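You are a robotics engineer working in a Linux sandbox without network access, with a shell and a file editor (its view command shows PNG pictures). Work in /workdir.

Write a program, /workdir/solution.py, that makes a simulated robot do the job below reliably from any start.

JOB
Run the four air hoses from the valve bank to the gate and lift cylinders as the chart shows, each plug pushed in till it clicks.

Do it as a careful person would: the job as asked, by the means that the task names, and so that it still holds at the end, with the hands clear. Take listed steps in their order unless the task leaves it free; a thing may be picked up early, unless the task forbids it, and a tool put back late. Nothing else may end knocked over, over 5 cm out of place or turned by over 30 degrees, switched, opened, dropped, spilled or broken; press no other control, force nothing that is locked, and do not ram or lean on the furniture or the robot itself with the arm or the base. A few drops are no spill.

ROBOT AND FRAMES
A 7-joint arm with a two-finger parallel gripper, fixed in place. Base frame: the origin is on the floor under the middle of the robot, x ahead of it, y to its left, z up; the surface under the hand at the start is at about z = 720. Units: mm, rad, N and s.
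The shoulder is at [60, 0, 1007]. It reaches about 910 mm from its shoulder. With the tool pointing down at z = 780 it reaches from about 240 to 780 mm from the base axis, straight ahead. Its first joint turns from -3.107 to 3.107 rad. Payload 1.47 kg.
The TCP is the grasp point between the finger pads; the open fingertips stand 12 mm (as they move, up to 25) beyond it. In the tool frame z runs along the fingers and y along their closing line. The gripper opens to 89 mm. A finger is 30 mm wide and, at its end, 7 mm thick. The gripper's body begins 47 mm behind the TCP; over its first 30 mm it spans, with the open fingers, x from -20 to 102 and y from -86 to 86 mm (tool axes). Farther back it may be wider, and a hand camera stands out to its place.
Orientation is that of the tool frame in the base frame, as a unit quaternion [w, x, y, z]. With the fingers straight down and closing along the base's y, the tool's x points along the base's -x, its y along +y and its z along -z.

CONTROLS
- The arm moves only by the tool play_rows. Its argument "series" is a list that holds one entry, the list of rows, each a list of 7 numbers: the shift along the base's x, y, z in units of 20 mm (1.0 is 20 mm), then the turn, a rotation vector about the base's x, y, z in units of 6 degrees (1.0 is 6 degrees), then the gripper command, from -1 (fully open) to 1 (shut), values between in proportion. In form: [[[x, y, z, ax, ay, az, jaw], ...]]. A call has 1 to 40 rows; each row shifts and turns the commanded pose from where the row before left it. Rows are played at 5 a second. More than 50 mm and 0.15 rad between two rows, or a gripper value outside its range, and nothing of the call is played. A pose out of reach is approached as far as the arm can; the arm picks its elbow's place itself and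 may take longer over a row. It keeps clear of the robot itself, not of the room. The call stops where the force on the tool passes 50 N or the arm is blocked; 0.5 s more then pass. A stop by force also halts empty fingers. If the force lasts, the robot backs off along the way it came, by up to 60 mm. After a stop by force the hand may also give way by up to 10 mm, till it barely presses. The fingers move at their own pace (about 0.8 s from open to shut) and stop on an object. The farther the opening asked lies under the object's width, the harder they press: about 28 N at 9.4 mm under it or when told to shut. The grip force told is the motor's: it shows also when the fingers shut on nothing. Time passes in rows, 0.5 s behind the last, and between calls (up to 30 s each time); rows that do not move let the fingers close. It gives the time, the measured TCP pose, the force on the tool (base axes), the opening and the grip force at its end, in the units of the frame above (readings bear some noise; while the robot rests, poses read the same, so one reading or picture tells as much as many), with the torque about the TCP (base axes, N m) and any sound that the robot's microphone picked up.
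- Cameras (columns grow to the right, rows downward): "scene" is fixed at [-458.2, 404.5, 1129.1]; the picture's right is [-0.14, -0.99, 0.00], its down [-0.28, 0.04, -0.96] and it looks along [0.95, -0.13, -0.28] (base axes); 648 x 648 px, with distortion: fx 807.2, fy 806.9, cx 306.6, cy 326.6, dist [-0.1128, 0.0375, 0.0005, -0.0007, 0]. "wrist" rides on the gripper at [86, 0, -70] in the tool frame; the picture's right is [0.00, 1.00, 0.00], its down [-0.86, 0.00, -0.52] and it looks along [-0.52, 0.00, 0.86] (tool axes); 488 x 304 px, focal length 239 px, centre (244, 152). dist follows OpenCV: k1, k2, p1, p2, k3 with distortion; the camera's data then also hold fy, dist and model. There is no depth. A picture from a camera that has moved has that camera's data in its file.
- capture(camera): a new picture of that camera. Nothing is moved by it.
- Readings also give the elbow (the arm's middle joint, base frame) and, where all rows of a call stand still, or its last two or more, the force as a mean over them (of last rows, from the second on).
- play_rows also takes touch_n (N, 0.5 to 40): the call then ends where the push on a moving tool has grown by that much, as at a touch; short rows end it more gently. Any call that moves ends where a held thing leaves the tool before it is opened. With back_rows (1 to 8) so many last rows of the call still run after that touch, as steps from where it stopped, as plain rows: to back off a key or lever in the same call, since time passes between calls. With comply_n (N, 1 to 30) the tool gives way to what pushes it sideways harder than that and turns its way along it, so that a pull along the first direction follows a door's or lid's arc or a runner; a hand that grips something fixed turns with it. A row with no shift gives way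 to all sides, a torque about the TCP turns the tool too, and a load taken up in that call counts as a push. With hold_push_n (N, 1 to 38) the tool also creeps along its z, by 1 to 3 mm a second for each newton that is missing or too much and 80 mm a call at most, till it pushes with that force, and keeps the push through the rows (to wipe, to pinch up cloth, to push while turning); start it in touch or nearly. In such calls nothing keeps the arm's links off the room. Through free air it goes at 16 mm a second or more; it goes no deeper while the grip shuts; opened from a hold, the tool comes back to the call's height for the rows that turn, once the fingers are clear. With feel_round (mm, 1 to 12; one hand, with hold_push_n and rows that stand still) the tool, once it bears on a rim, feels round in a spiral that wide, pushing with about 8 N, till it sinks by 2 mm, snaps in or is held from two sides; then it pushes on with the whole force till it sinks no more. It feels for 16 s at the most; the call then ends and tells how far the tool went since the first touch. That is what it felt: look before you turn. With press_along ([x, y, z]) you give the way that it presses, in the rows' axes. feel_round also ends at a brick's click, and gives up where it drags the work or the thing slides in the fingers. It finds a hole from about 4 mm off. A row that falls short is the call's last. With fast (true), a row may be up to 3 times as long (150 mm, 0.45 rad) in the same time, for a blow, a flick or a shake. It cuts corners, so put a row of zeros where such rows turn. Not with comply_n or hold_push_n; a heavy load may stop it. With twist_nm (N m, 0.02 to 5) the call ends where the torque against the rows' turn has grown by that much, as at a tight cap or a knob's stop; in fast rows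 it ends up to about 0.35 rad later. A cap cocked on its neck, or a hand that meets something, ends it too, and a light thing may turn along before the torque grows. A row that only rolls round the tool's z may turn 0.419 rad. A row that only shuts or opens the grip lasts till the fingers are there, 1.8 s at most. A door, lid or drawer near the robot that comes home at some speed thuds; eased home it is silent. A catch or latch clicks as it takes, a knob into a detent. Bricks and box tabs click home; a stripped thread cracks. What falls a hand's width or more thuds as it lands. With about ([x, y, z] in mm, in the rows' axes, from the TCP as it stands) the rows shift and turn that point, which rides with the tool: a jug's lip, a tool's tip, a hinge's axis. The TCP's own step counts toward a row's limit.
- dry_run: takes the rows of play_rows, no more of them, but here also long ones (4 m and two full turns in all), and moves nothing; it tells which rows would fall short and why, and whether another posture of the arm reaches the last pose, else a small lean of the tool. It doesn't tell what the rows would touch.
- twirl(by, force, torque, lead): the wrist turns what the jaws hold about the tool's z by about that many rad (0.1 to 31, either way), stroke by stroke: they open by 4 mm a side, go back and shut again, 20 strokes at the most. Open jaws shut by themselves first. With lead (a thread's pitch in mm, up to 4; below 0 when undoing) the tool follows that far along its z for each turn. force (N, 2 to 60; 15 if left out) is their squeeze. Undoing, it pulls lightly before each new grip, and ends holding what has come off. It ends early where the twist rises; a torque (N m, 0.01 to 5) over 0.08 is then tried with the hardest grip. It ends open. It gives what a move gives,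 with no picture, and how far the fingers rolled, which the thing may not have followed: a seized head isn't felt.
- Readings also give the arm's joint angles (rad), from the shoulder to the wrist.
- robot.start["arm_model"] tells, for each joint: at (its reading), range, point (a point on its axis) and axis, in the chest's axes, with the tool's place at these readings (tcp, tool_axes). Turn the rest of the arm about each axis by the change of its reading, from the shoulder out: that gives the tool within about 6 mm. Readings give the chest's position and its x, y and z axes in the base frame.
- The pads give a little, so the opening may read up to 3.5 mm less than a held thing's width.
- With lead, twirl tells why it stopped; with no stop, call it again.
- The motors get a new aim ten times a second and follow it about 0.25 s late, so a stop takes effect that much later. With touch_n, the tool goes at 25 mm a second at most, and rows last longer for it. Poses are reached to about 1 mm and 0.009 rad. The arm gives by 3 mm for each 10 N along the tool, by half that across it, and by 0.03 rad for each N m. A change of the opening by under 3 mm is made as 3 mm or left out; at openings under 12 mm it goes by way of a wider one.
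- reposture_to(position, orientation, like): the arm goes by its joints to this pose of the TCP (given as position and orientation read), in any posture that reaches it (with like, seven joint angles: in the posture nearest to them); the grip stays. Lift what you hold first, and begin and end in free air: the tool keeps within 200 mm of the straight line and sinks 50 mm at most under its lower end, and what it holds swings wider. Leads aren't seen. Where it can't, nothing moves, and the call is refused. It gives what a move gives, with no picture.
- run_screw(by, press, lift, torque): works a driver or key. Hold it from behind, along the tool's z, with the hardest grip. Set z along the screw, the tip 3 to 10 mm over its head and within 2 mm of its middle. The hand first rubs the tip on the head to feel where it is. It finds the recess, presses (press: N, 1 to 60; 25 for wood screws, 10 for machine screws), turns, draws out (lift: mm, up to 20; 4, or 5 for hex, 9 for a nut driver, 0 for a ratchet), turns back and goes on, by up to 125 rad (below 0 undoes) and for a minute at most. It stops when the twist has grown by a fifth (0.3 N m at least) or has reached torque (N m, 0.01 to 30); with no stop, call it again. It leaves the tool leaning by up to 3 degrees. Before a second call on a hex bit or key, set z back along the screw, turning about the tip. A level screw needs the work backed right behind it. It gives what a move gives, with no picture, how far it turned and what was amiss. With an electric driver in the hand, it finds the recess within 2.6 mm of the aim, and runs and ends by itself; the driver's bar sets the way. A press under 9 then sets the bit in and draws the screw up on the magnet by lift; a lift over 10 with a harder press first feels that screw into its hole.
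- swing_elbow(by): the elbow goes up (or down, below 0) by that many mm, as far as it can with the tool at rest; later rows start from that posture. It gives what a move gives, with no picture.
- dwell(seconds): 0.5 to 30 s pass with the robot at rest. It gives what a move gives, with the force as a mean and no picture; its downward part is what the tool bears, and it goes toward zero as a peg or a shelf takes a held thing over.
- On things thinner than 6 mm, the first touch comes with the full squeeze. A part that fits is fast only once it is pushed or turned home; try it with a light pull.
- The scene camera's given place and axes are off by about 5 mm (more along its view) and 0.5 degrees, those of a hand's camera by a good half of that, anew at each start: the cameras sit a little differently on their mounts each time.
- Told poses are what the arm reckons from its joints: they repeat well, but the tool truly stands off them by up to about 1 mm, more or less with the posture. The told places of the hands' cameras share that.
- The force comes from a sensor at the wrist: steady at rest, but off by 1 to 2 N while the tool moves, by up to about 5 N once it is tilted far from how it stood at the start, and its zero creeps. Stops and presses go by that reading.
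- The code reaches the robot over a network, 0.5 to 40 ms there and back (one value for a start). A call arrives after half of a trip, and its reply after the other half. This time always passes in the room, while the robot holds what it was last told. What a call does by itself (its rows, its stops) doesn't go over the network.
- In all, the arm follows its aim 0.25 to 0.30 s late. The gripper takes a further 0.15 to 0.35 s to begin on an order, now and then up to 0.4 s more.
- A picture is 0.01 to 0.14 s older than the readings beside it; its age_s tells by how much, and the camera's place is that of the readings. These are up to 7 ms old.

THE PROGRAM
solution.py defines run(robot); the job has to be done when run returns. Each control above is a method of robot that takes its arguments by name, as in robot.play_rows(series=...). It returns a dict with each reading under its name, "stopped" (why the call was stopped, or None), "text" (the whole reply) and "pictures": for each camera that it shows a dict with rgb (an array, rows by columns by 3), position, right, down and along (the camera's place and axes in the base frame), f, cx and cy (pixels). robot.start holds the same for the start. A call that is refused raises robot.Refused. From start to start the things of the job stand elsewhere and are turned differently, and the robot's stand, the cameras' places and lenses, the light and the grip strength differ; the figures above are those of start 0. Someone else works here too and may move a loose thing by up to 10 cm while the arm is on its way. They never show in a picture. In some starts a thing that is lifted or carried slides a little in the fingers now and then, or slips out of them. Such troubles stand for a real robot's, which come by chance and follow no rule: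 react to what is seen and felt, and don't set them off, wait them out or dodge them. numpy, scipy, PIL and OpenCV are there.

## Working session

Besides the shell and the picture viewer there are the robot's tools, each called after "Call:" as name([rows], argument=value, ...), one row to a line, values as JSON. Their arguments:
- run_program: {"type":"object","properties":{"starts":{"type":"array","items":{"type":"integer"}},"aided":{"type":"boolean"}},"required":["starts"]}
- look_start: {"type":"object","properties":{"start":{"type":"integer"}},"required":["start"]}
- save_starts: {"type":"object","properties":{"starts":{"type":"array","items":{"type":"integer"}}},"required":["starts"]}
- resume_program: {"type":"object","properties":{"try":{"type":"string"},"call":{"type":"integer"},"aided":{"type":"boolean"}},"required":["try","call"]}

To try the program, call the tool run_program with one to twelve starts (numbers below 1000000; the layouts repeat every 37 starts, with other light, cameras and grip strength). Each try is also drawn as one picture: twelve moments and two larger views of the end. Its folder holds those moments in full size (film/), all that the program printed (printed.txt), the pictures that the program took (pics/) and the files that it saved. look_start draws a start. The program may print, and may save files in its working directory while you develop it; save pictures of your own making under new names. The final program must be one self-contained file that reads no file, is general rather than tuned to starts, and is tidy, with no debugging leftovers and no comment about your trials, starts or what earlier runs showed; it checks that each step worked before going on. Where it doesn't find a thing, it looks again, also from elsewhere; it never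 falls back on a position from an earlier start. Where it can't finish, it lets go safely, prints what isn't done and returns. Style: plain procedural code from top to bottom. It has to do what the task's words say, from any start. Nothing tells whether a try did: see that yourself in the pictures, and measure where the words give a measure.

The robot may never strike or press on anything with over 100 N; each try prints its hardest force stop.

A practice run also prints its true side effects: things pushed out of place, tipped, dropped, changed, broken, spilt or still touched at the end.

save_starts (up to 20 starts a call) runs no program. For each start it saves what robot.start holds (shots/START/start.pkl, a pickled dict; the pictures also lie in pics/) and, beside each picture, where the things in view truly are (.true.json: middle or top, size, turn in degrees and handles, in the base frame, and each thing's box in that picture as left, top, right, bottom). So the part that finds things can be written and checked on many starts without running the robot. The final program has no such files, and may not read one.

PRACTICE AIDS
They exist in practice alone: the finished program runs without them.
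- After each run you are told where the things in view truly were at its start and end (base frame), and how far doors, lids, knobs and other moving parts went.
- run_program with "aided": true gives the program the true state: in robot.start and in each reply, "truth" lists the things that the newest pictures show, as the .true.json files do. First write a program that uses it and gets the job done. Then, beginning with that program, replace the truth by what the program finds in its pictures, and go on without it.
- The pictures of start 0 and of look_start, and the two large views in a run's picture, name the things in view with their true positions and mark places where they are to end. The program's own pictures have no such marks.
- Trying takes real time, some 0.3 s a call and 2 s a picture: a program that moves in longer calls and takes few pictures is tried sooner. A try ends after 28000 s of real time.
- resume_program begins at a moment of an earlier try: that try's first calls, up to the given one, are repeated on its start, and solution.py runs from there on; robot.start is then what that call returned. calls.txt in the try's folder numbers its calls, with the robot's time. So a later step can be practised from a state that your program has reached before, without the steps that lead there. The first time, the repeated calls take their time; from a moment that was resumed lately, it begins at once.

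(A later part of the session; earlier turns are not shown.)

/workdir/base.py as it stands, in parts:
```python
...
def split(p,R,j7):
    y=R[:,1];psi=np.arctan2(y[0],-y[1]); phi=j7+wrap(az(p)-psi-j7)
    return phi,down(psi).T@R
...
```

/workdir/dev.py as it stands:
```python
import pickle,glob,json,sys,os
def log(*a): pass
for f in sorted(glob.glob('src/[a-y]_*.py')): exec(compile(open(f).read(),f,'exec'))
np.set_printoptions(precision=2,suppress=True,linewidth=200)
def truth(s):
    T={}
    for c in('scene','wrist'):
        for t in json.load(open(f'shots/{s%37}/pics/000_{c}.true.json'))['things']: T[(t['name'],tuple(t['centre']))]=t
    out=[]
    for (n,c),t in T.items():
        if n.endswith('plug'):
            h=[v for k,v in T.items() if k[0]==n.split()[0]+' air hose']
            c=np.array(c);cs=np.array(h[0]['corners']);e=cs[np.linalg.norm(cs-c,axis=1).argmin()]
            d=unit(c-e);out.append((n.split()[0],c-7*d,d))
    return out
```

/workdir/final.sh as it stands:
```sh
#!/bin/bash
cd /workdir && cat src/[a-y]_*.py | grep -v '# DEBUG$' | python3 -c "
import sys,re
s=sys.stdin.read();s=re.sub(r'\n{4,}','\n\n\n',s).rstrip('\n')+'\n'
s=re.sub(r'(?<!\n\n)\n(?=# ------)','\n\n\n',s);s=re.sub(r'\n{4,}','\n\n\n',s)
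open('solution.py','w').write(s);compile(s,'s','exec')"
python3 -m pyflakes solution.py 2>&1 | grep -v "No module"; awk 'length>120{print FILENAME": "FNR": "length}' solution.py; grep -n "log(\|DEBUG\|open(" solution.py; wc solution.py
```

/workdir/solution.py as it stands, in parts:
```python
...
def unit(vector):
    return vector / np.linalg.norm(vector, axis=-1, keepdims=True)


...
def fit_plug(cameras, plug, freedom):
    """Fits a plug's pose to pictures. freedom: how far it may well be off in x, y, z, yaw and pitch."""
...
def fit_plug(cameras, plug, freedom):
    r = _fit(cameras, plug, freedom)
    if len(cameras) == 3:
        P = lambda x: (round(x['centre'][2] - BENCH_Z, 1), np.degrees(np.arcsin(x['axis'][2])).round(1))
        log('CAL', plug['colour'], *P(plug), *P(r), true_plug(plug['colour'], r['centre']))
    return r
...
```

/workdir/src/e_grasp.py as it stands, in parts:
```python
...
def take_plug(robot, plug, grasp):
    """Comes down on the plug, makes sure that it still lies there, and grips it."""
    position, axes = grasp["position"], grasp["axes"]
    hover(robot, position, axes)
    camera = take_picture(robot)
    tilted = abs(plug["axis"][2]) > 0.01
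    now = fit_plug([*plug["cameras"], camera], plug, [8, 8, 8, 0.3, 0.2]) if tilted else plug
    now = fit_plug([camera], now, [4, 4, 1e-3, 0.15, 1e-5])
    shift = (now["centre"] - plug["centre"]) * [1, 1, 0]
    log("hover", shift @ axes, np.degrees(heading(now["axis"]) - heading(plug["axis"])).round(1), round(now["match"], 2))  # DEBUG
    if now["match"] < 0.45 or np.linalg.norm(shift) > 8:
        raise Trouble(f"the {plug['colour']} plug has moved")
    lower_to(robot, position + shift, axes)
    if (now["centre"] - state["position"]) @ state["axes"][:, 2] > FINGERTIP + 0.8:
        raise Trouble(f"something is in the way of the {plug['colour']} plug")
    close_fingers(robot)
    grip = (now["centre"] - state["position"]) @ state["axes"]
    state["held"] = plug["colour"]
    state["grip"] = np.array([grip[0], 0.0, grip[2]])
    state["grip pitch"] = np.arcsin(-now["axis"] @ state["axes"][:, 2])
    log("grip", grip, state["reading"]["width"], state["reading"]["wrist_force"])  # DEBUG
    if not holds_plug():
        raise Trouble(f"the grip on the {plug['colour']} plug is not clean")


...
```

Call:
run_program(starts=[297,298,301,303,306,307,309,310,313,316], aided=true)

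```text
start 297: the program ran to its end; ended at 611 s after 400 calls; force stops 0; side effects: none; picture: runs/054_start297/film.png
truly, at the start (base frame, mm): red air hose middle [729.0, 178.0, 725.0]; red hose plug middle [550.0, 364.0, 728.0], turned -133.0 degrees; red hose plug middle [899.0, -15.0, 728.0], turned 43.0 degrees; blue air hose middle [378.0, 135.0, 724.0]; blue hose plug middle [551.0, -56.0, 728.0], turned -148.0 degrees; yellow air hose middle [703.0, 211.0, 724.0]; yellow hose plug middle [480.0, 340.0, 728.0], turned 146.0 degrees; yellow hose plug middle [913.0, 65.0, 728.0], turned 57.0 degrees; green air hose middle [487.0, 96.0, 724.0]; green hose plug middle [338.0, 307.0, 728.0], turned 128.0 degrees; green hose plug middle [635.0, -115.0, 728.0], turned -164.0 degrees
truly, at the end (base frame, mm): red air hose middle [359.0, 146.0, 739.0]; red hose plug middle [409.0, 282.0, 762.0], turned 136.0 degrees; red hose plug middle [502.0, 189.0, 762.0], turned 135.0 degrees; blue air hose middle [564.0, -32.0, 744.0]; blue hose plug middle [535.0, 157.0, 762.0], turned -44.0 degrees; blue hose plug middle [756.0, -64.0, 762.0], turned -56.0 degrees; yellow air hose middle [375.0, 158.0, 748.0]; yellow hose plug middle [346.0, 346.0, 762.0], turned -46.0 degrees; yellow hose plug middle [567.0, 124.0, 762.0], turned 147.0 degrees; green air hose middle [548.0, -43.0, 739.0]; green hose plug middle [599.0, 92.0, 762.0], turned -49.0 degrees; green hose plug middle [692.0, -1.0, 762.0], turned -47.0 degrees
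All eight plugs are home.

start 298: the program ran to its end; ended at 717 s after 465 calls; force stops 0; side effects: none; picture: runs/054_start298/film.png
truly, at the start (base frame, mm): red air hose middle [634.0, 260.0, 724.0]; red hose plug middle [445.0, 435.0, 728.0], turned 62.0 degrees; red hose plug middle [819.0, 83.0, 728.0], turned 93.0 degrees; blue air hose middle [388.0, 192.0, 724.0]; blue hose plug middle [197.0, 365.0, 728.0], turned 70.0 degrees; blue hose plug middle [579.0, 18.0, 728.0], turned -144.0 degrees; yellow air hose middle [610.0, 360.0, 725.0]; yellow hose plug middle [440.0, 542.0, 728.0], turned -120.0 degrees; yellow hose plug middle [691.0, 125.0, 728.0], turned -9.0 degrees; green air hose middle [509.0, 38.0, 724.0]; green hose plug middle [327.0, 221.0, 728.0], turned 141.0 degrees; green hose plug middle [690.0, -145.0, 728.0], turned -157.0 degrees
truly, at the end (base frame, mm): red air hose middle [324.0, 180.0, 740.0]; red hose plug middle [374.0, 317.0, 762.0], turned 139.0 degrees; red hose plug middle [467.0, 225.0, 762.0], turned 134.0 degrees; blue air hose middle [529.0, 4.0, 744.0]; blue hose plug middle [499.0, 192.0, 762.0], turned -44.0 degrees; blue hose plug middle [720.0, -29.0, 762.0], turned -60.0 degrees; yellow air hose middle [341.0, 195.0, 741.0]; yellow hose plug middle [311.0, 381.0, 762.0], turned 137.0 degrees; yellow hose plug middle [531.0, 159.0, 762.0], turned 133.0 degrees; green air hose middle [511.0, -5.0, 739.0]; green hose plug middle [564.0, 127.0, 762.0], turned -49.0 degrees; green hose plug middle [657.0, 34.0, 762.0], turned 168.0 degrees
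Looking again: something is in the way of the yellow plug.
All eight plugs are home.

start 301: the program ran to its end; ended at 745 s after 469 calls; force stops 0; side effects: none; picture: runs/054_start301/film.png
truly, at the start (base frame, mm): red air hose middle [480.0, 369.0, 724.0]; red hose plug middle [295.0, 548.0, 728.0], turned -171.0 degrees; red hose plug middle [665.0, 190.0, 728.0], turned -159.0 degrees; blue air hose middle [288.0, 199.0, 724.0]; blue hose plug middle [106.0, 382.0, 728.0], turned 72.0 degrees; blue hose plug middle [471.0, 17.0, 728.0], turned -146.0 degrees; yellow air hose middle [580.0, 385.0, 724.0]; yellow hose plug middle [381.0, 549.0, 728.0], turned -147.0 degrees; yellow hose plug middle [779.0, 220.0, 728.0], turned 158.0 degrees; green air hose middle [521.0, 70.0, 724.0]; green hose plug middle [342.0, 256.0, 728.0], turned 138.0 degrees; green hose plug middle [700.0, -116.0, 728.0], turned -156.0 degrees
truly, at the end (base frame, mm): red air hose middle [289.0, 216.0, 739.0]; red hose plug middle [339.0, 353.0, 762.0], turned -33.0 degrees; red hose plug middle [431.0, 260.0, 762.0], turned 139.0 degrees; blue air hose middle [494.0, 41.0, 739.0]; blue hose plug middle [464.0, 228.0, 762.0], turned -45.0 degrees; blue hose plug middle [685.0, 6.0, 762.0], turned -69.0 degrees; yellow air hose middle [305.0, 228.0, 748.0]; yellow hose plug middle [275.0, 416.0, 762.0], turned -36.0 degrees; yellow hose plug middle [496.0, 195.0, 762.0], turned 136.0 degrees; green air hose middle [487.0, 18.0, 743.0]; green hose plug middle [529.0, 163.0, 762.0], turned 136.0 degrees; green hose plug middle [622.0, 70.0, 762.0], turned -43.0 degrees
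Looking again: the red plug did not click into valve 1.
All eight plugs are home.

start 303: the program ran to its end; ended at 605 s after 396 calls; force stops 0; side effects: none; picture: runs/054_start303/film.png
truly, at the start (base frame, mm): red air hose middle [556.0, 300.0, 724.0]; red hose plug middle [382.0, 490.0, 728.0], turned -174.0 degrees; red hose plug middle [731.0, 110.0, 728.0], turned -163.0 degrees; blue air hose middle [463.0, 146.0, 724.0]; blue hose plug middle [284.0, 332.0, 728.0], turned 71.0 degrees; blue hose plug middle [641.0, -41.0, 728.0], turned -147.0 degrees; yellow air hose middle [688.0, 258.0, 724.0]; yellow hose plug middle [486.0, 419.0, 728.0], turned -146.0 degrees; yellow hose plug middle [889.0, 97.0, 728.0], turned 159.0 degrees; green air hose middle [384.0, 137.0, 724.0]; green hose plug middle [189.0, 306.0, 728.0], turned 143.0 degrees; green hose plug middle [579.0, -32.0, 728.0], turned -150.0 degrees; hose chart middle [746.0, 410.0, 853.0], turned -50.0 degrees
truly, at the end (base frame, mm): red air hose middle [324.0, 181.0, 739.0]; red hose plug middle [374.0, 317.0, 762.0], turned 133.0 degrees; red hose plug middle [467.0, 225.0, 762.0], turned 137.0 degrees; blue air hose middle [529.0, 4.0, 744.0]; blue hose plug middle [499.0, 192.0, 762.0], turned -45.0 degrees; blue hose plug middle [720.0, -29.0, 762.0], turned -48.0 degrees; yellow air hose middle [340.0, 193.0, 748.0]; yellow hose plug middle [311.0, 381.0, 762.0], turned -45.0 degrees; yellow hose plug middle [532.0, 160.0, 762.0], turned 135.0 degrees; green air hose middle [510.0, -4.0, 739.0]; green hose plug middle [564.0, 127.0, 762.0], turned -48.0 degrees; green hose plug middle [657.0, 35.0, 762.0], turned -49.0 degrees
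All eight plugs are home.

start 306: the program ran to its end; ended at 710 s after 463 calls; force stops 0; side effects: none; picture: runs/054_start306/film.png
truly, at the start (base frame, mm): red air hose middle [202.0, 552.0, 724.0]; red hose plug middle [-56.0, 546.0, 728.0], turned -125.0 degrees; red hose plug middle [459.0, 557.0, 728.0], turned -114.0 degrees; blue air hose middle [190.0, 367.0, 724.0]; blue hose plug middle [-64.0, 410.0, 728.0], turned 105.0 degrees; blue hose plug middle [440.0, 303.0, 728.0], turned -118.0 degrees; yellow air hose middle [197.0, 626.0, 724.0]; yellow hose plug middle [-62.0, 627.0, 728.0], turned -108.0 degrees; yellow hose plug middle [454.0, 624.0, 728.0], turned -163.0 degrees; green air hose middle [267.0, 350.0, 725.0]; green hose plug middle [20.0, 274.0, 728.0], turned 106.0 degrees; green hose plug middle [516.0, 413.0, 728.0], turned -81.0 degrees
truly, at the end (base frame, mm): red air hose middle [150.0, 307.0, 739.0]; red hose plug middle [90.0, 439.0, 762.0], turned 166.0 degrees; red hose plug middle [221.0, 439.0, 762.0], turned -174.0 degrees; blue air hose middle [420.0, 328.0, 739.0]; blue hose plug middle [267.0, 439.0, 762.0], turned 0.0 degrees; blue hose plug middle [580.0, 439.0, 762.0], turned -11.0 degrees; yellow air hose middle [154.0, 327.0, 748.0]; yellow hose plug middle [0.0, 439.0, 762.0], turned -2.0 degrees; yellow hose plug middle [313.0, 439.0, 762.0], turned -2.0 degrees; green air hose middle [431.0, 308.0, 744.0]; green hose plug middle [359.0, 439.0, 762.0], turned -180.0 degrees; green hose plug middle [490.0, 439.0, 762.0], turned -180.0 degrees
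All eight plugs are home.

start 307: the program ran to its end; ended at 620 s after 401 calls; force stops 0; side effects: none; picture: runs/054_start307/film.png
truly, at the start (base frame, mm): red air hose middle [581.0, -222.0, 724.0]; red hose plug middle [585.0, 36.0, 728.0], turned 143.0 degrees; red hose plug middle [577.0, -480.0, 728.0], turned 154.0 degrees; blue air hose middle [316.0, -118.0, 724.0]; blue hose plug middle [347.0, 138.0, 728.0], turned 21.0 degrees; blue hose plug middle [285.0, -375.0, 728.0], turned 162.0 degrees; yellow air hose middle [550.0, -146.0, 724.0]; yellow hose plug middle [562.0, 112.0, 728.0], turned 160.0 degrees; green air hose middle [380.0, -213.0, 724.0]; green hose plug middle [356.0, 44.0, 728.0], turned 98.0 degrees; green hose plug middle [404.0, -470.0, 728.0], turned 166.0 degrees; hose chart middle [778.0, -138.0, 853.0], turned -87.0 degrees
truly, at the end (base frame, mm): red air hose middle [307.0, -50.0, 740.0]; red hose plug middle [439.0, 10.0, 762.0], turned 94.0 degrees; red hose plug middle [439.0, -121.0, 762.0], turned 91.0 degrees; blue air hose middle [327.0, -321.0, 743.0]; blue hose plug middle [439.0, -167.0, 762.0], turned -86.0 degrees; blue hose plug middle [439.0, -480.0, 762.0], turned -98.0 degrees; yellow air hose middle [328.0, -54.0, 741.0]; yellow hose plug middle [439.0, 100.0, 762.0], turned -89.0 degrees; yellow hose plug middle [439.0, -213.0, 762.0], turned -89.0 degrees; green air hose middle [308.0, -313.0, 739.0]; green hose plug middle [439.0, -259.0, 762.0], turned -95.0 degrees; green hose plug middle [439.0, -390.0, 762.0], turned 94.0 degrees
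All eight plugs are home.

start 309: the program ran to its end; ended at 659 s after 410 calls; force stops 0; side effects: none; picture: runs/054_start309/film.png
truly, at the start (base frame, mm): red air hose middle [273.0, 603.0, 724.0]; red hose plug middle [15.0, 604.0, 728.0], turned -127.0 degrees; red hose plug middle [531.0, 603.0, 728.0], turned -115.0 degrees; blue air hose middle [254.0, 328.0, 724.0]; blue hose plug middle [-4.0, 332.0, 728.0], turned 116.0 degrees; blue hose plug middle [512.0, 324.0, 728.0], turned -102.0 degrees; yellow air hose middle [316.0, 665.0, 724.0]; yellow hose plug middle [58.0, 659.0, 728.0], turned -106.0 degrees; yellow hose plug middle [574.0, 671.0, 728.0], turned -161.0 degrees; green air hose middle [170.0, 423.0, 724.0]; green hose plug middle [-87.0, 415.0, 728.0], turned -174.0 degrees; green hose plug middle [428.0, 431.0, 728.0], turned -108.0 degrees
truly, at the end (base frame, mm): red air hose middle [99.0, 357.0, 739.0]; red hose plug middle [40.0, 489.0, 762.0], turned -1.0 degrees; red hose plug middle [171.0, 489.0, 762.0], turned -5.0 degrees; blue air hose middle [371.0, 377.0, 744.0]; blue hose plug middle [217.0, 489.0, 762.0], turned 0.0 degrees; blue hose plug middle [530.0, 489.0, 762.0], turned -9.0 degrees; yellow air hose middle [104.0, 377.0, 748.0]; yellow hose plug middle [-50.0, 489.0, 762.0], turned -3.0 degrees; yellow hose plug middle [263.0, 489.0, 762.0], turned 6.0 degrees; green air hose middle [363.0, 358.0, 739.0]; green hose plug middle [309.0, 489.0, 762.0], turned -5.0 degrees; green hose plug middle [440.0, 489.0, 762.0], turned -3.0 degrees
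All eight plugs are home.

start 310: the program ran to its end; ended at 591 s after 387 calls; force stops 0; side effects: none; picture: runs/054_start310/film.png
truly, at the start (base frame, mm): red air hose middle [706.0, 155.0, 725.0]; red hose plug middle [543.0, 354.0, 729.0], turned 4.0 degrees; red hose plug middle [881.0, -34.0, 728.0], turned -139.0 degrees; blue air hose middle [538.0, 90.0, 724.0]; blue hose plug middle [350.0, 267.0, 728.0], turned 74.0 degrees; blue hose plug middle [726.0, -86.0, 728.0], turned -144.0 degrees; yellow air hose middle [653.0, 248.0, 724.0]; yellow hose plug middle [448.0, 403.0, 728.0], turned -159.0 degrees; yellow hose plug middle [859.0, 92.0, 728.0], turned 163.0 degrees; green air hose middle [532.0, 38.0, 724.0]; green hose plug middle [346.0, 217.0, 728.0], turned 140.0 degrees; green hose plug middle [718.0, -141.0, 728.0], turned -153.0 degrees
truly, at the end (base frame, mm): red air hose middle [394.0, 110.0, 739.0]; red hose plug middle [445.0, 247.0, 762.0], turned -43.0 degrees; red hose plug middle [537.0, 154.0, 762.0], turned 137.0 degrees; blue air hose middle [600.0, -67.0, 744.0]; blue hose plug middle [570.0, 121.0, 762.0], turned -41.0 degrees; blue hose plug middle [791.0, -100.0, 762.0], turned 135.0 degrees; yellow air hose middle [410.0, 122.0, 748.0]; yellow hose plug middle [381.0, 310.0, 762.0], turned -47.0 degrees; yellow hose plug middle [602.0, 89.0, 762.0], turned -44.0 degrees; green air hose middle [580.0, -75.0, 739.0]; green hose plug middle [635.0, 56.0, 762.0], turned -50.0 degrees; green hose plug middle [727.0, -36.0, 762.0], turned -54.0 degrees
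All eight plugs are home.

start 313: the program ran to its end; ended at 622 s after 394 calls; force stops 0; side effects: none; picture: runs/054_start313/film.png
truly, at the start (base frame, mm): red air hose middle [553.0, -242.0, 724.0]; red hose plug middle [521.0, 14.0, 728.0], turned -179.0 degrees; red hose plug middle [569.0, -499.0, 728.0], turned 133.0 degrees; blue air hose middle [379.0, -75.0, 724.0]; blue hose plug middle [385.0, 182.0, 728.0], turned 29.0 degrees; blue hose plug middle [370.0, -333.0, 728.0], turned 165.0 degrees; yellow air hose middle [583.0, -133.0, 724.0]; yellow hose plug middle [538.0, 121.0, 728.0], turned 180.0 degrees; yellow hose plug middle [627.0, -388.0, 728.0], turned 68.0 degrees; green air hose middle [352.0, -255.0, 725.0]; green hose plug middle [406.0, -3.0, 729.0], turned -74.0 degrees; green hose plug middle [306.0, -509.0, 728.0], turned 167.0 degrees
truly, at the end (base frame, mm): red air hose middle [307.0, -49.0, 740.0]; red hose plug middle [439.0, -121.0, 762.0], turned -87.0 degrees; red hose plug middle [439.0, 10.0, 762.0], turned 83.0 degrees; blue air hose middle [327.0, -321.0, 743.0]; blue hose plug middle [439.0, -167.0, 762.0], turned -89.0 degrees; blue hose plug middle [439.0, -480.0, 762.0], turned -120.0 degrees; yellow air hose middle [328.0, -53.0, 741.0]; yellow hose plug middle [439.0, 100.0, 762.0], turned -89.0 degrees; yellow hose plug middle [439.0, -213.0, 762.0], turned -93.0 degrees; green air hose middle [308.0, -313.0, 739.0]; green hose plug middle [439.0, -259.0, 762.0], turned -95.0 degrees; green hose plug middle [439.0, -390.0, 762.0], turned 113.0 degrees
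All eight plugs are home.

start 316: the program ran to its end; ended at 679 s after 462 calls; force stops 0; side effects: none; picture: runs/054_start316/film.png
truly, at the start (base frame, mm): red air hose middle [671.0, 182.0, 762.0]; red hose plug middle [459.0, 254.0, 739.0], turned -56.0 degrees; red hose plug middle [877.0, 43.0, 728.0], turned 53.0 degrees; blue air hose middle [377.0, 145.0, 724.0]; blue hose plug middle [225.0, 354.0, 728.0], turned 61.0 degrees; blue hose plug middle [530.0, -63.0, 728.0], turned -154.0 degrees; yellow air hose middle [634.0, 261.0, 724.0]; yellow hose plug middle [475.0, 464.0, 728.0], turned -144.0 degrees; yellow hose plug middle [790.0, 56.0, 728.0], turned 172.0 degrees; green air hose middle [470.0, 122.0, 725.0]; green hose plug middle [259.0, 272.0, 729.0], turned 34.0 degrees; green hose plug middle [676.0, -33.0, 728.0], turned -127.0 degrees
truly, at the end (base frame, mm): red air hose middle [364.0, 141.0, 744.0]; red hose plug middle [409.0, 282.0, 762.0], turned 135.0 degrees; red hose plug middle [502.0, 189.0, 762.0], turned 135.0 degrees; blue air hose middle [564.0, -30.0, 739.0]; blue hose plug middle [535.0, 157.0, 762.0], turned -45.0 degrees; blue hose plug middle [756.0, -64.0, 762.0], turned -48.0 degrees; yellow air hose middle [377.0, 158.0, 741.0]; yellow hose plug middle [346.0, 346.0, 762.0], turned -41.0 degrees; yellow hose plug middle [567.0, 124.0, 762.0], turned 136.0 degrees; green air hose middle [550.0, -45.0, 740.0]; green hose plug middle [600.0, 92.0, 762.0], turned -47.0 degrees; green hose plug middle [692.0, -1.0, 762.0], turned -46.0 degrees
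Looking again: something is in the way of the blue plug.
All eight plugs are home.
```

```bash
cd /workdir && for d in runs/054_*; do grep -h "^CAL\|^HAND\|push" $d/log.txt | python3 -c "
import sys,re
cal=None;line=''
for l in sys.stdin:
    if l.startswith('CAL'):
        if line: print(line)
        line=l.strip()[4:];cal=1
    elif l.startswith('HAND'):
        w=l.split()
        if float(w[3])!=0 and cal: line+=' | H '+' '.join(w[3:6]).strip(',')
    elif cal:
        v=re.findall(r'-?\d+\.?\d*',' '.join(l.split()[3:]));line+=f' {v[0]}/{v[3]}'
        if 'snap' in l: print(line+'*');line='';cal=None
if line: print(line)
"; done; grep -h "^HAND" runs/054_*/log.txt | awk '{print $6}' | sort | uniq -c | tr '\n' ' '
```

```text
red 10.9 -19.9 10.6 -6.0 (10.0, 78, [715.0, 746.0]) | H 13.9 (43.0, 84 11.1/-3.1 3.6/-4.7 3.5/-4.7 | H 13.9 (45.0, 90 12.0/-1.3 -1.2/-4.*
yellow 12.2 -24.4 13.0 -21.3 (11.0, 69, [713.0, 749.0]) | H 0.3 (44.0, 82 12.8/0.4 7.2/-2.4 0.9/0.4 | H 0.3 (44.0, 91 11.1/1.4 0.1/0.3*
red 8.2 -17.5 10.5 -10.9 (10.0, 77, [714.0, 746.0]) | H 6.7 (43.0, 89 13.3/-0.7 5.6/-2.7 1.6/-3.1*
red 10.3 -19.9 11.0 -6.2 (10.0, 76, [715.0, 746.0]) | H 13.7 (42.0, 82 12.6/-1.4 5.6/-7.2 5.4/-6.7 | H 13.7 (43.0, 85 10.7/-3.4 5.1/-6.6 5.0/-6.1 7.9/-0. 4.5/-5.3 -1.3/-4.3*
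red 11.2 -17.8 11.0 -10.6 (10.0, 78, [715.0, 745.0]) | H 7.2 (43.0, 89 9.2/-1. 2.6/-3.4 -1.8/-3.3*
red 11.0 -17.0 11.0 -13.4 (10.0, 78, [715.0, 745.0]) | H 3.6 (43.0, 91 11.1/0.1 -0.9/-0.2*
yellow 9.9 -6.9 8.9 -6.8 (9.0, 85, [718.0, 740.0]) | H -0.3 (43.0, 92 13.1/0.3 7.0/4.5 4.9/5.5 | H -0.3 (44.0, 91 12.1/0.9 -0.8/0.9*
red 10.9 -15.9 11.1 -12.9 (10.0, 77, [715.0, 746.0]) | H 3.1 (43.0, 90 12.8/0.7 5.0/-1.5 0.1/-1.8*
red 9.2 -14.5 10.8 -12.1 (10.0, 79, [717.0, 743.0]) | H 2.4 (43.0, 92 10.8/0.6 5.2/4.9 3.8/5.9 | H 2.4 (44.0, 93 9.7/0.7 -2.7/-1.*
red 11.2 -9.1 10.9 -12.0 (10.0, 80, [716.0, 743.0]) | H -3.0 (43.0, 91 10.3/1.7 -1.1/0.5*
yellow 10.1 -6.1 9.4 -6.1 (9.0, 84, [718.0, 740.0]) | H -0.2 (43.0, 90 9.8/0.6 -1.2/-1.4*
red 11.9 -17.4 11.6 -13.2 (10.0, 76, [716.0, 744.0]) | H 4.3 (42.0, 89 12.4/-0.9 4.5/-3.2 0.1/-3.7*
yellow 10.1 -4.8 8.8 -4.8 (9.0, 85, [717.0, 740.0]) | H -0.4 (43.0, 91 9.8/0.6 -1.2/-0.2*
      1        4 82,       1 84,       5 85,       1 88,       3 89,      53 90,       9 91,       4 92,       5 93, 
```

```bash
cd /workdir && python3 - <<'EOF'
p='src/e_grasp.py';s=open(p).read()
old='''    tilted = abs(plug["axis"][2]) > 0.01
    now = fit_plug([*plug["cameras"], camera], plug, [8, 8, 8, 0.3, 0.2]) if tilted else plug
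'''
new='''    now = plug
    if abs(plug["axis"][2]) > 0.01:
        now = fit_plug([*plug["cameras"], camera], plug, [8, 8, 8, 0.3, 0.2])
        now["axis"] = unit(now["axis"] + plug["axis"])  # a tilt is hard to see: take the mean of both fits
'''
assert old in s; s=s.replace(old,new)
open(p,'w').write(s)
EOF
./final.sh; diff old/final_v2.py solution.py; cp solution.py old/final_v3.py
```

```text
456:        patch = -60 * np.log(sample(rgb[..., 1] + rgb[..., 2], pixels) + 30)
540:    logs = np.log(cv2.GaussianBlur(rgb.astype(np.float32), (0, 0), 0.5) + 10)
 1392  7857 63220 solution.py
874,875c874,877
<     tilted = abs(plug["axis"][2]) > 0.01
<     now = fit_plug([*plug["cameras"], camera], plug, [8, 8, 8, 0.3, 0.2]) if tilted else plug
---
>     now = plug
>     if abs(plug["axis"][2]) > 0.01:
>         now = fit_plug([*plug["cameras"], camera], plug, [8, 8, 8, 0.3, 0.2])
>         now["axis"] = unit(now["axis"] + plug["axis"])  # a tilt is hard to see: take the mean of both fits
1108c1110
<         if attempt and gap_left(port) < 6:
---
>         if attempt and gap_left(port) < 8:
```

Call:
run_program(starts=[334,335,338,340,317,319,320,321,322,323,325,326])

```text
start 334: the program ran to its end; ended at 573 s after 370 calls; force stops 0; side effects: none; picture: runs/055_start334/film.png
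truly, at the start (base frame, mm): red air hose middle [729.0, 178.0, 725.0]; red hose plug middle [550.0, 364.0, 728.0], turned -133.0 degrees; red hose plug middle [899.0, -15.0, 728.0], turned 43.0 degrees; blue air hose middle [378.0, 135.0, 724.0]; blue hose plug middle [204.0, 326.0, 728.0], turned 70.0 degrees; blue hose plug middle [551.0, -56.0, 728.0], turned -148.0 degrees; yellow air hose middle [703.0, 211.0, 724.0]; yellow hose plug middle [480.0, 340.0, 728.0], turned 146.0 degrees; yellow hose plug middle [913.0, 65.0, 728.0], turned 57.0 degrees; green air hose middle [487.0, 96.0, 724.0]; green hose plug middle [338.0, 307.0, 728.0], turned 128.0 degrees; green hose plug middle [635.0, -115.0, 728.0], turned -164.0 degrees
truly, at the end (base frame, mm): red air hose middle [359.0, 146.0, 739.0]; red hose plug middle [409.0, 282.0, 762.0], turned -42.0 degrees; red hose plug middle [502.0, 189.0, 762.0], turned 136.0 degrees; blue air hose middle [564.0, -31.0, 744.0]; blue hose plug middle [535.0, 157.0, 762.0], turned -44.0 degrees; blue hose plug middle [756.0, -64.0, 762.0], turned -49.0 degrees; yellow air hose middle [375.0, 158.0, 748.0]; yellow hose plug middle [346.0, 346.0, 762.0], turned -44.0 degrees; yellow hose plug middle [567.0, 124.0, 762.0], turned -46.0 degrees; green air hose middle [546.0, -40.0, 739.0]; green hose plug middle [600.0, 92.0, 762.0], turned -44.0 degrees; green hose plug middle [692.0, -1.0, 762.0], turned -48.0 degrees
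All eight plugs are home.

start 335: the program ran to its end; ended at 663 s after 412 calls; force stops 0; side effects: none; picture: runs/055_start335/film.png
truly, at the start (base frame, mm): red air hose middle [634.0, 260.0, 724.0]; red hose plug middle [445.0, 435.0, 728.0], turned 62.0 degrees; red hose plug middle [819.0, 83.0, 728.0], turned 93.0 degrees; blue air hose middle [388.0, 192.0, 724.0]; blue hose plug middle [197.0, 365.0, 728.0], turned 70.0 degrees; blue hose plug middle [579.0, 18.0, 728.0], turned -144.0 degrees; yellow air hose middle [610.0, 360.0, 725.0]; yellow hose plug middle [440.0, 542.0, 728.0], turned -120.0 degrees; yellow hose plug middle [691.0, 125.0, 728.0], turned -9.0 degrees; green air hose middle [509.0, 38.0, 724.0]; green hose plug middle [327.0, 221.0, 728.0], turned 141.0 degrees; green hose plug middle [690.0, -145.0, 728.0], turned -157.0 degrees
truly, at the end (base frame, mm): red air hose middle [324.0, 181.0, 740.0]; red hose plug middle [374.0, 317.0, 762.0], turned -96.0 degrees; red hose plug middle [467.0, 225.0, 762.0], turned 136.0 degrees; blue air hose middle [529.0, 4.0, 743.0]; blue hose plug middle [499.0, 192.0, 762.0], turned -43.0 degrees; blue hose plug middle [720.0, -29.0, 762.0], turned -53.0 degrees; yellow air hose middle [342.0, 194.0, 741.0]; yellow hose plug middle [311.0, 381.0, 762.0], turned -44.0 degrees; yellow hose plug middle [532.0, 160.0, 762.0], turned 135.0 degrees; green air hose middle [510.0, -4.0, 739.0]; green hose plug middle [564.0, 127.0, 762.0], turned -47.0 degrees; green hose plug middle [657.0, 35.0, 762.0], turned -50.0 degrees
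All eight plugs are home.

start 338: the program ran to its end; ended at 759 s after 480 calls; force stops 0; side effects: none; picture: runs/055_start338/film.png
truly, at the start (base frame, mm): red air hose middle [480.0, 369.0, 724.0]; red hose plug middle [295.0, 548.0, 728.0], turned -171.0 degrees; red hose plug middle [665.0, 190.0, 728.0], turned -159.0 degrees; blue air hose middle [288.0, 199.0, 724.0]; blue hose plug middle [106.0, 382.0, 728.0], turned 72.0 degrees; blue hose plug middle [471.0, 17.0, 728.0], turned -146.0 degrees; yellow air hose middle [580.0, 385.0, 724.0]; yellow hose plug middle [381.0, 549.0, 728.0], turned -147.0 degrees; yellow hose plug middle [779.0, 220.0, 728.0], turned 158.0 degrees; green air hose middle [521.0, 70.0, 724.0]; green hose plug middle [342.0, 256.0, 728.0], turned 138.0 degrees; green hose plug middle [700.0, -116.0, 728.0], turned -156.0 degrees
truly, at the end (base frame, mm): red air hose middle [288.0, 217.0, 739.0]; red hose plug middle [339.0, 353.0, 762.0], turned -43.0 degrees; red hose plug middle [431.0, 260.0, 762.0], turned 135.0 degrees; blue air hose middle [494.0, 40.0, 739.0]; blue hose plug middle [464.0, 227.0, 762.0], turned -42.0 degrees; blue hose plug middle [685.0, 6.0, 762.0], turned -172.0 degrees; yellow air hose middle [305.0, 228.0, 748.0]; yellow hose plug middle [275.0, 416.0, 762.0], turned -48.0 degrees; yellow hose plug middle [496.0, 195.0, 762.0], turned 136.0 degrees; green air hose middle [479.0, 26.0, 740.0]; green hose plug middle [529.0, 162.0, 762.0], turned -52.0 degrees; green hose plug middle [622.0, 70.0, 762.0], turned 136.0 degrees
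All eight plugs are home.

start 340: the program ran to its end; ended at 598 s after 388 calls; force stops 0; side effects: none; picture: runs/055_start340/film.png
truly, at the start (base frame, mm): red air hose middle [556.0, 300.0, 724.0]; red hose plug middle [382.0, 490.0, 728.0], turned -174.0 degrees; red hose plug middle [731.0, 110.0, 728.0], turned -163.0 degrees; blue air hose middle [463.0, 146.0, 724.0]; blue hose plug middle [284.0, 332.0, 728.0], turned 71.0 degrees; blue hose plug middle [641.0, -41.0, 728.0], turned -147.0 degrees; yellow air hose middle [688.0, 258.0, 724.0]; yellow hose plug middle [486.0, 419.0, 728.0], turned -146.0 degrees; yellow hose plug middle [889.0, 97.0, 728.0], turned 159.0 degrees; green air hose middle [384.0, 137.0, 724.0]; green hose plug middle [189.0, 306.0, 728.0], turned 143.0 degrees; green hose plug middle [579.0, -32.0, 728.0], turned -150.0 degrees
truly, at the end (base frame, mm): red air hose middle [324.0, 181.0, 739.0]; red hose plug middle [374.0, 317.0, 762.0], turned 134.0 degrees; red hose plug middle [467.0, 225.0, 762.0], turned 136.0 degrees; blue air hose middle [529.0, 4.0, 744.0]; blue hose plug middle [499.0, 192.0, 762.0], turned -43.0 degrees; blue hose plug middle [720.0, -29.0, 762.0], turned -53.0 degrees; yellow air hose middle [341.0, 192.0, 748.0]; yellow hose plug middle [311.0, 381.0, 762.0], turned 137.0 degrees; yellow hose plug middle [532.0, 160.0, 762.0], turned 136.0 degrees; green air hose middle [510.0, -4.0, 739.0]; green hose plug middle [564.0, 127.0, 762.0], turned -51.0 degrees; green hose plug middle [657.0, 34.0, 762.0], turned 170.0 degrees
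All eight plugs are home.

start 317: the program ran to its end; ended at 607 s after 375 calls; force stops 0; side effects: none; picture: runs/055_start317/film.png
truly, at the start (base frame, mm): red air hose middle [512.0, 455.0, 724.0]; red hose plug middle [327.0, 635.0, 728.0], turned -171.0 degrees; red hose plug middle [696.0, 275.0, 728.0], turned -160.0 degrees; blue air hose middle [454.0, 121.0, 724.0]; blue hose plug middle [275.0, 306.0, 728.0], turned 72.0 degrees; blue hose plug middle [634.0, -65.0, 728.0], turned -147.0 degrees; yellow air hose middle [635.0, 408.0, 724.0]; yellow hose plug middle [478.0, 613.0, 728.0], turned -160.0 degrees; yellow hose plug middle [792.0, 203.0, 728.0], turned 145.0 degrees; green air hose middle [366.0, 262.0, 724.0]; green hose plug middle [170.0, 430.0, 728.0], turned 142.0 degrees; green hose plug middle [561.0, 93.0, 728.0], turned -150.0 degrees
truly, at the end (base frame, mm): red air hose middle [288.0, 287.0, 739.0]; red hose plug middle [339.0, 423.0, 762.0], turned 135.0 degrees; red hose plug middle [431.0, 331.0, 762.0], turned 136.0 degrees; blue air hose middle [494.0, 110.0, 744.0]; blue hose plug middle [464.0, 298.0, 762.0], turned -41.0 degrees; blue hose plug middle [685.0, 77.0, 762.0], turned 136.0 degrees; yellow air hose middle [305.0, 299.0, 749.0]; yellow hose plug middle [275.0, 487.0, 762.0], turned 137.0 degrees; yellow hose plug middle [496.0, 266.0, 762.0], turned 135.0 degrees; green air hose middle [474.0, 102.0, 740.0]; green hose plug middle [529.0, 233.0, 762.0], turned -58.0 degrees; green hose plug middle [622.0, 141.0, 762.0], turned 139.0 degrees
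All eight plugs are home.

start 319: the program ran to its end; ended at 756 s after 480 calls; force stops 0; side effects: none; picture: runs/055_start319/film.png
truly, at the start (base frame, mm): red air hose middle [284.0, 635.0, 724.0]; red hose plug middle [536.0, 577.0, 728.0], turned -115.0 degrees; blue air hose middle [374.0, 278.0, 724.0]; blue hose plug middle [116.0, 289.0, 728.0], turned 115.0 degrees; blue hose plug middle [632.0, 267.0, 728.0], turned -103.0 degrees; yellow air hose middle [175.0, 597.0, 727.0]; yellow hose plug middle [-81.0, 621.0, 729.0], turned -94.0 degrees; yellow hose plug middle [430.0, 618.0, 728.0], turned 98.0 degrees; green air hose middle [189.0, 335.0, 724.0]; green hose plug middle [-69.0, 345.0, 728.0], turned -178.0 degrees; green hose plug middle [447.0, 325.0, 728.0], turned -112.0 degrees
truly, at the end (base frame, mm): red air hose middle [150.0, 307.0, 740.0]; red hose plug middle [90.0, 439.0, 762.0], turned -180.0 degrees; red hose plug middle [221.0, 439.0, 762.0], turned -179.0 degrees; blue air hose middle [422.0, 327.0, 744.0]; blue hose plug middle [267.0, 439.0, 762.0], turned 1.0 degrees; blue hose plug middle [580.0, 439.0, 762.0], turned -2.0 degrees; yellow air hose middle [161.0, 331.0, 742.0]; yellow hose plug middle [0.0, 439.0, 762.0], turned -179.0 degrees; yellow hose plug middle [313.0, 439.0, 762.0], turned 180.0 degrees; green air hose middle [413.0, 308.0, 739.0]; green hose plug middle [359.0, 439.0, 762.0], turned -5.0 degrees; green hose plug middle [490.0, 439.0, 762.0], turned -8.0 degrees
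Looking again: something is in the way of the yellow plug.
All eight plugs are home.

start 320: the program ran to its end; ended at 661 s after 429 calls; force stops 0; side effects: none; picture: runs/055_start320/film.png
truly, at the start (base frame, mm): red air hose middle [583.0, 333.0, 724.0]; red hose plug middle [393.0, 508.0, 728.0], turned 102.0 degrees; blue air hose middle [408.0, 193.0, 724.0]; blue hose plug middle [234.0, 383.0, 728.0], turned 71.0 degrees; blue hose plug middle [583.0, 3.0, 728.0], turned -148.0 degrees; yellow air hose middle [677.0, 305.0, 724.0]; yellow hose plug middle [474.0, 463.0, 728.0], turned 94.0 degrees; yellow hose plug middle [887.0, 154.0, 728.0], turned -175.0 degrees; green air hose middle [459.0, 110.0, 724.0]; green hose plug middle [290.0, 304.0, 728.0], turned 117.0 degrees; green hose plug middle [629.0, -85.0, 728.0], turned -158.0 degrees
truly, at the end (base frame, mm): red air hose middle [359.0, 217.0, 740.0]; red hose plug middle [409.0, 353.0, 762.0], turned -58.0 degrees; red hose plug middle [502.0, 260.0, 762.0], turned 136.0 degrees; blue air hose middle [565.0, 38.0, 745.0]; blue hose plug middle [535.0, 227.0, 762.0], turned -42.0 degrees; blue hose plug middle [756.0, 6.0, 762.0], turned -62.0 degrees; yellow air hose middle [377.0, 230.0, 742.0]; yellow hose plug middle [346.0, 416.0, 762.0], turned 146.0 degrees; yellow hose plug middle [567.0, 195.0, 762.0], turned 135.0 degrees; green air hose middle [556.0, 20.0, 743.0]; green hose plug middle [600.0, 163.0, 762.0], turned 134.0 degrees; green hose plug middle [692.0, 70.0, 762.0], turned -43.0 degrees
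All eight plugs are home.

start 321: the program ran to its end; ended at 619 s after 405 calls; force stops 0; side effects: none; picture: runs/055_start321/film.png
truly, at the start (base frame, mm): red air hose middle [527.0, -402.0, 725.0]; red hose plug middle [495.0, -146.0, 728.0], turned -172.0 degrees; red hose plug middle [558.0, -659.0, 728.0], turned 7.0 degrees; blue air hose middle [250.0, -431.0, 724.0]; blue hose plug middle [221.0, -178.0, 728.0], turned -172.0 degrees; blue hose plug middle [222.0, -686.0, 728.0], turned 153.0 degrees; yellow air hose middle [520.0, -321.0, 724.0]; yellow hose plug middle [538.0, -64.0, 728.0], turned 159.0 degrees; yellow hose plug middle [487.0, -577.0, 728.0], turned 137.0 degrees; green air hose middle [320.0, -338.0, 724.0]; green hose plug middle [330.0, -80.0, 728.0], turned 152.0 degrees; green hose plug middle [309.0, -596.0, 728.0], turned 159.0 degrees; hose chart middle [729.0, -392.0, 853.0], turned -99.0 degrees
truly, at the end (base frame, mm): red air hose middle [257.0, -202.0, 739.0]; red hose plug middle [389.0, -140.0, 762.0], turned 88.0 degrees; red hose plug middle [389.0, -271.0, 762.0], turned 90.0 degrees; blue air hose middle [277.0, -472.0, 744.0]; blue hose plug middle [389.0, -317.0, 762.0], turned -88.0 degrees; blue hose plug middle [389.0, -630.0, 762.0], turned 92.0 degrees; yellow air hose middle [276.0, -204.0, 748.0]; yellow hose plug middle [389.0, -50.0, 762.0], turned -87.0 degrees; yellow hose plug middle [388.0, -363.0, 762.0], turned 85.0 degrees; green air hose middle [258.0, -464.0, 739.0]; green hose plug middle [389.0, -409.0, 762.0], turned -94.0 degrees; green hose plug middle [389.0, -540.0, 762.0], turned 93.0 degrees
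All eight plugs are home.

start 322: the program ran to its end; ended at 555 s after 354 calls; force stops 0; side effects: none; picture: runs/055_start322/film.png
truly, at the start (base frame, mm): red air hose middle [673.0, 171.0, 724.0]; red hose plug middle [498.0, 361.0, 728.0], turned -174.0 degrees; red hose plug middle [848.0, -19.0, 728.0], turned -163.0 degrees; blue air hose middle [406.0, 162.0, 725.0]; blue hose plug middle [272.0, 382.0, 728.0], turned 33.0 degrees; blue hose plug middle [531.0, -63.0, 728.0], turned -153.0 degrees; yellow air hose middle [625.0, 283.0, 724.0]; yellow hose plug middle [429.0, 451.0, 728.0], turned -148.0 degrees; yellow hose plug middle [821.0, 114.0, 728.0], turned 157.0 degrees; green air hose middle [435.0, 130.0, 724.0]; green hose plug middle [245.0, 304.0, 728.0], turned 60.0 degrees; green hose plug middle [625.0, -44.0, 728.0], turned 92.0 degrees; hose chart middle [778.0, 373.0, 853.0], turned -52.0 degrees
truly, at the end (base frame, mm): red air hose middle [359.0, 146.0, 740.0]; red hose plug middle [409.0, 282.0, 762.0], turned -45.0 degrees; red hose plug middle [502.0, 189.0, 762.0], turned 134.0 degrees; blue air hose middle [565.0, -32.0, 743.0]; blue hose plug middle [535.0, 157.0, 762.0], turned -44.0 degrees; blue hose plug middle [756.0, -64.0, 762.0], turned -49.0 degrees; yellow air hose middle [377.0, 159.0, 741.0]; yellow hose plug middle [346.0, 346.0, 762.0], turned -42.0 degrees; yellow hose plug middle [567.0, 124.0, 762.0], turned 136.0 degrees; green air hose middle [546.0, -41.0, 739.0]; green hose plug middle [600.0, 92.0, 762.0], turned -44.0 degrees; green hose plug middle [692.0, -1.0, 762.0], turned -53.0 degrees
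All eight plugs are home.

start 323: the program ran to its end; ended at 688 s after 435 calls; force stops 0; side effects: none; picture: runs/055_start323/film.png
truly, at the start (base frame, mm): red air hose middle [555.0, 326.0, 725.0]; red hose plug middle [453.0, 558.0, 728.0], turned 14.0 degrees; red hose plug middle [722.0, 136.0, 728.0], turned -125.0 degrees; blue air hose middle [424.0, 163.0, 724.0]; blue hose plug middle [225.0, 327.0, 728.0], turned 79.0 degrees; blue hose plug middle [623.0, -2.0, 728.0], turned -140.0 degrees; yellow air hose middle [562.0, 355.0, 724.0]; yellow hose plug middle [369.0, 525.0, 728.0], turned 70.0 degrees; yellow hose plug middle [755.0, 185.0, 728.0], turned 78.0 degrees; green air hose middle [504.0, 19.0, 724.0]; green hose plug middle [330.0, 210.0, 728.0], turned 135.0 degrees; green hose plug middle [678.0, -171.0, 728.0], turned -157.0 degrees
truly, at the end (base frame, mm): red air hose middle [324.0, 181.0, 739.0]; red hose plug middle [374.0, 317.0, 762.0], turned 134.0 degrees; red hose plug middle [467.0, 225.0, 762.0], turned 135.0 degrees; blue air hose middle [529.0, 4.0, 744.0]; blue hose plug middle [499.0, 192.0, 762.0], turned -43.0 degrees; blue hose plug middle [720.0, -29.0, 762.0], turned 146.0 degrees; yellow air hose middle [340.0, 192.0, 747.0]; yellow hose plug middle [311.0, 381.0, 762.0], turned -43.0 degrees; yellow hose plug middle [532.0, 160.0, 762.0], turned -46.0 degrees; green air hose middle [510.0, -4.0, 739.0]; green hose plug middle [564.0, 127.0, 762.0], turned -49.0 degrees; green hose plug middle [657.0, 34.0, 762.0], turned 152.0 degrees
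Looking again: the grip on the green plug is not clean.
All eight plugs are home.

start 325: the program ran to its end; ended at 721 s after 469 calls; force stops 0; side effects: none; picture: runs/055_start325/film.png
truly, at the start (base frame, mm): red air hose middle [303.0, 631.0, 724.0]; red hose plug middle [47.0, 595.0, 728.0], turned -118.0 degrees; red hose plug middle [558.0, 667.0, 728.0], turned -107.0 degrees; blue air hose middle [321.0, 409.0, 724.0]; blue hose plug middle [64.0, 414.0, 728.0], turned 105.0 degrees; blue hose plug middle [579.0, 396.0, 728.0], turned -174.0 degrees; yellow air hose middle [169.0, 692.0, 724.0]; yellow hose plug middle [-88.0, 709.0, 728.0], turned -111.0 degrees; yellow hose plug middle [427.0, 675.0, 728.0], turned -166.0 degrees; green air hose middle [164.0, 348.0, 724.0]; green hose plug middle [-92.0, 325.0, 728.0], turned 160.0 degrees; green hose plug middle [417.0, 325.0, 728.0], turned 85.0 degrees
truly, at the end (base frame, mm): red air hose middle [101.0, 357.0, 739.0]; red hose plug middle [40.0, 489.0, 762.0], turned 179.0 degrees; red hose plug middle [171.0, 489.0, 762.0], turned -180.0 degrees; blue air hose middle [371.0, 377.0, 744.0]; blue hose plug middle [217.0, 489.0, 762.0], turned 1.0 degrees; blue hose plug middle [530.0, 489.0, 762.0], turned -66.0 degrees; yellow air hose middle [105.0, 377.0, 748.0]; yellow hose plug middle [-50.0, 489.0, 762.0], turned -46.0 degrees; yellow hose plug middle [263.0, 489.0, 762.0], turned -180.0 degrees; green air hose middle [363.0, 358.0, 740.0]; green hose plug middle [309.0, 489.0, 762.0], turned -29.0 degrees; green hose plug middle [440.0, 489.0, 762.0], turned -178.0 degrees
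Looking again: the green plug is not where it was seen.
All eight plugs are home.

start 326: the program ran to its end; ended at 571 s after 372 calls; force stops 0; side effects: none; picture: runs/055_start326/film.png
truly, at the start (base frame, mm): red air hose middle [572.0, 281.0, 724.0]; red hose plug middle [382.0, 455.0, 728.0], turned -169.0 degrees; red hose plug middle [762.0, 106.0, 728.0], turned -158.0 degrees; blue air hose middle [344.0, 152.0, 724.0]; blue hose plug middle [170.0, 342.0, 728.0], turned 70.0 degrees; blue hose plug middle [519.0, -39.0, 728.0], turned -148.0 degrees; yellow air hose middle [657.0, 349.0, 724.0]; yellow hose plug middle [479.0, 535.0, 728.0], turned -153.0 degrees; yellow hose plug middle [836.0, 162.0, 728.0], turned 151.0 degrees; green air hose middle [385.0, 205.0, 724.0]; green hose plug middle [226.0, 408.0, 728.0], turned 132.0 degrees; green hose plug middle [544.0, 2.0, 728.0], turned -161.0 degrees
truly, at the end (base frame, mm): red air hose middle [288.0, 217.0, 739.0]; red hose plug middle [339.0, 353.0, 762.0], turned 117.0 degrees; red hose plug middle [431.0, 260.0, 762.0], turned 136.0 degrees; blue air hose middle [493.0, 39.0, 744.0]; blue hose plug middle [464.0, 228.0, 762.0], turned -45.0 degrees; blue hose plug middle [685.0, 6.0, 762.0], turned 135.0 degrees; yellow air hose middle [304.0, 228.0, 748.0]; yellow hose plug middle [275.0, 416.0, 762.0], turned 141.0 degrees; yellow hose plug middle [496.0, 195.0, 762.0], turned 131.0 degrees; green air hose middle [474.0, 31.0, 740.0]; green hose plug middle [529.0, 162.0, 762.0], turned -164.0 degrees; green hose plug middle [621.0, 70.0, 762.0], turned -55.0 degrees
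All eight plugs are home.
```

```bash
cd /workdir && python3 chartmove.py 055 | awk '{print $1,$6,$8}' | tr '\n' ';'; echo; for s in 333 336 337 339 341 342 343 344 345 346 347 348 349 350 351 352 353 355 361 327 328 366 330 368 332; do ls -d runs/*_start$s 2>/dev/null; done; cmp solution.py old/final_v3.py && echo same
cat > endcheck.py <<'EOF'
# endcheck.py NNN : lists what each run printed last
import sys,glob
for a in sys.argv[1:]:
    for d in sorted(glob.glob(f'runs/{a}_*')): print(d[5:],open(d+'/printed.txt').read().strip().split('\n')[-1][:100])
EOF
```

```text
055_start317 0.3 0.6;055_start319 0.3 0.8;055_start320 0.3 1.0;055_start321 0.3 0.6;055_start322 0.4 0.9;055_start323 0.3 0.8;055_start325 0.3 0.7;055_start326 0.3 0.6;055_start334 0.3 0.7;055_start335 0.3 0.8;055_start338 0.3 0.7;055_start340 0.3 0.6;
same
```

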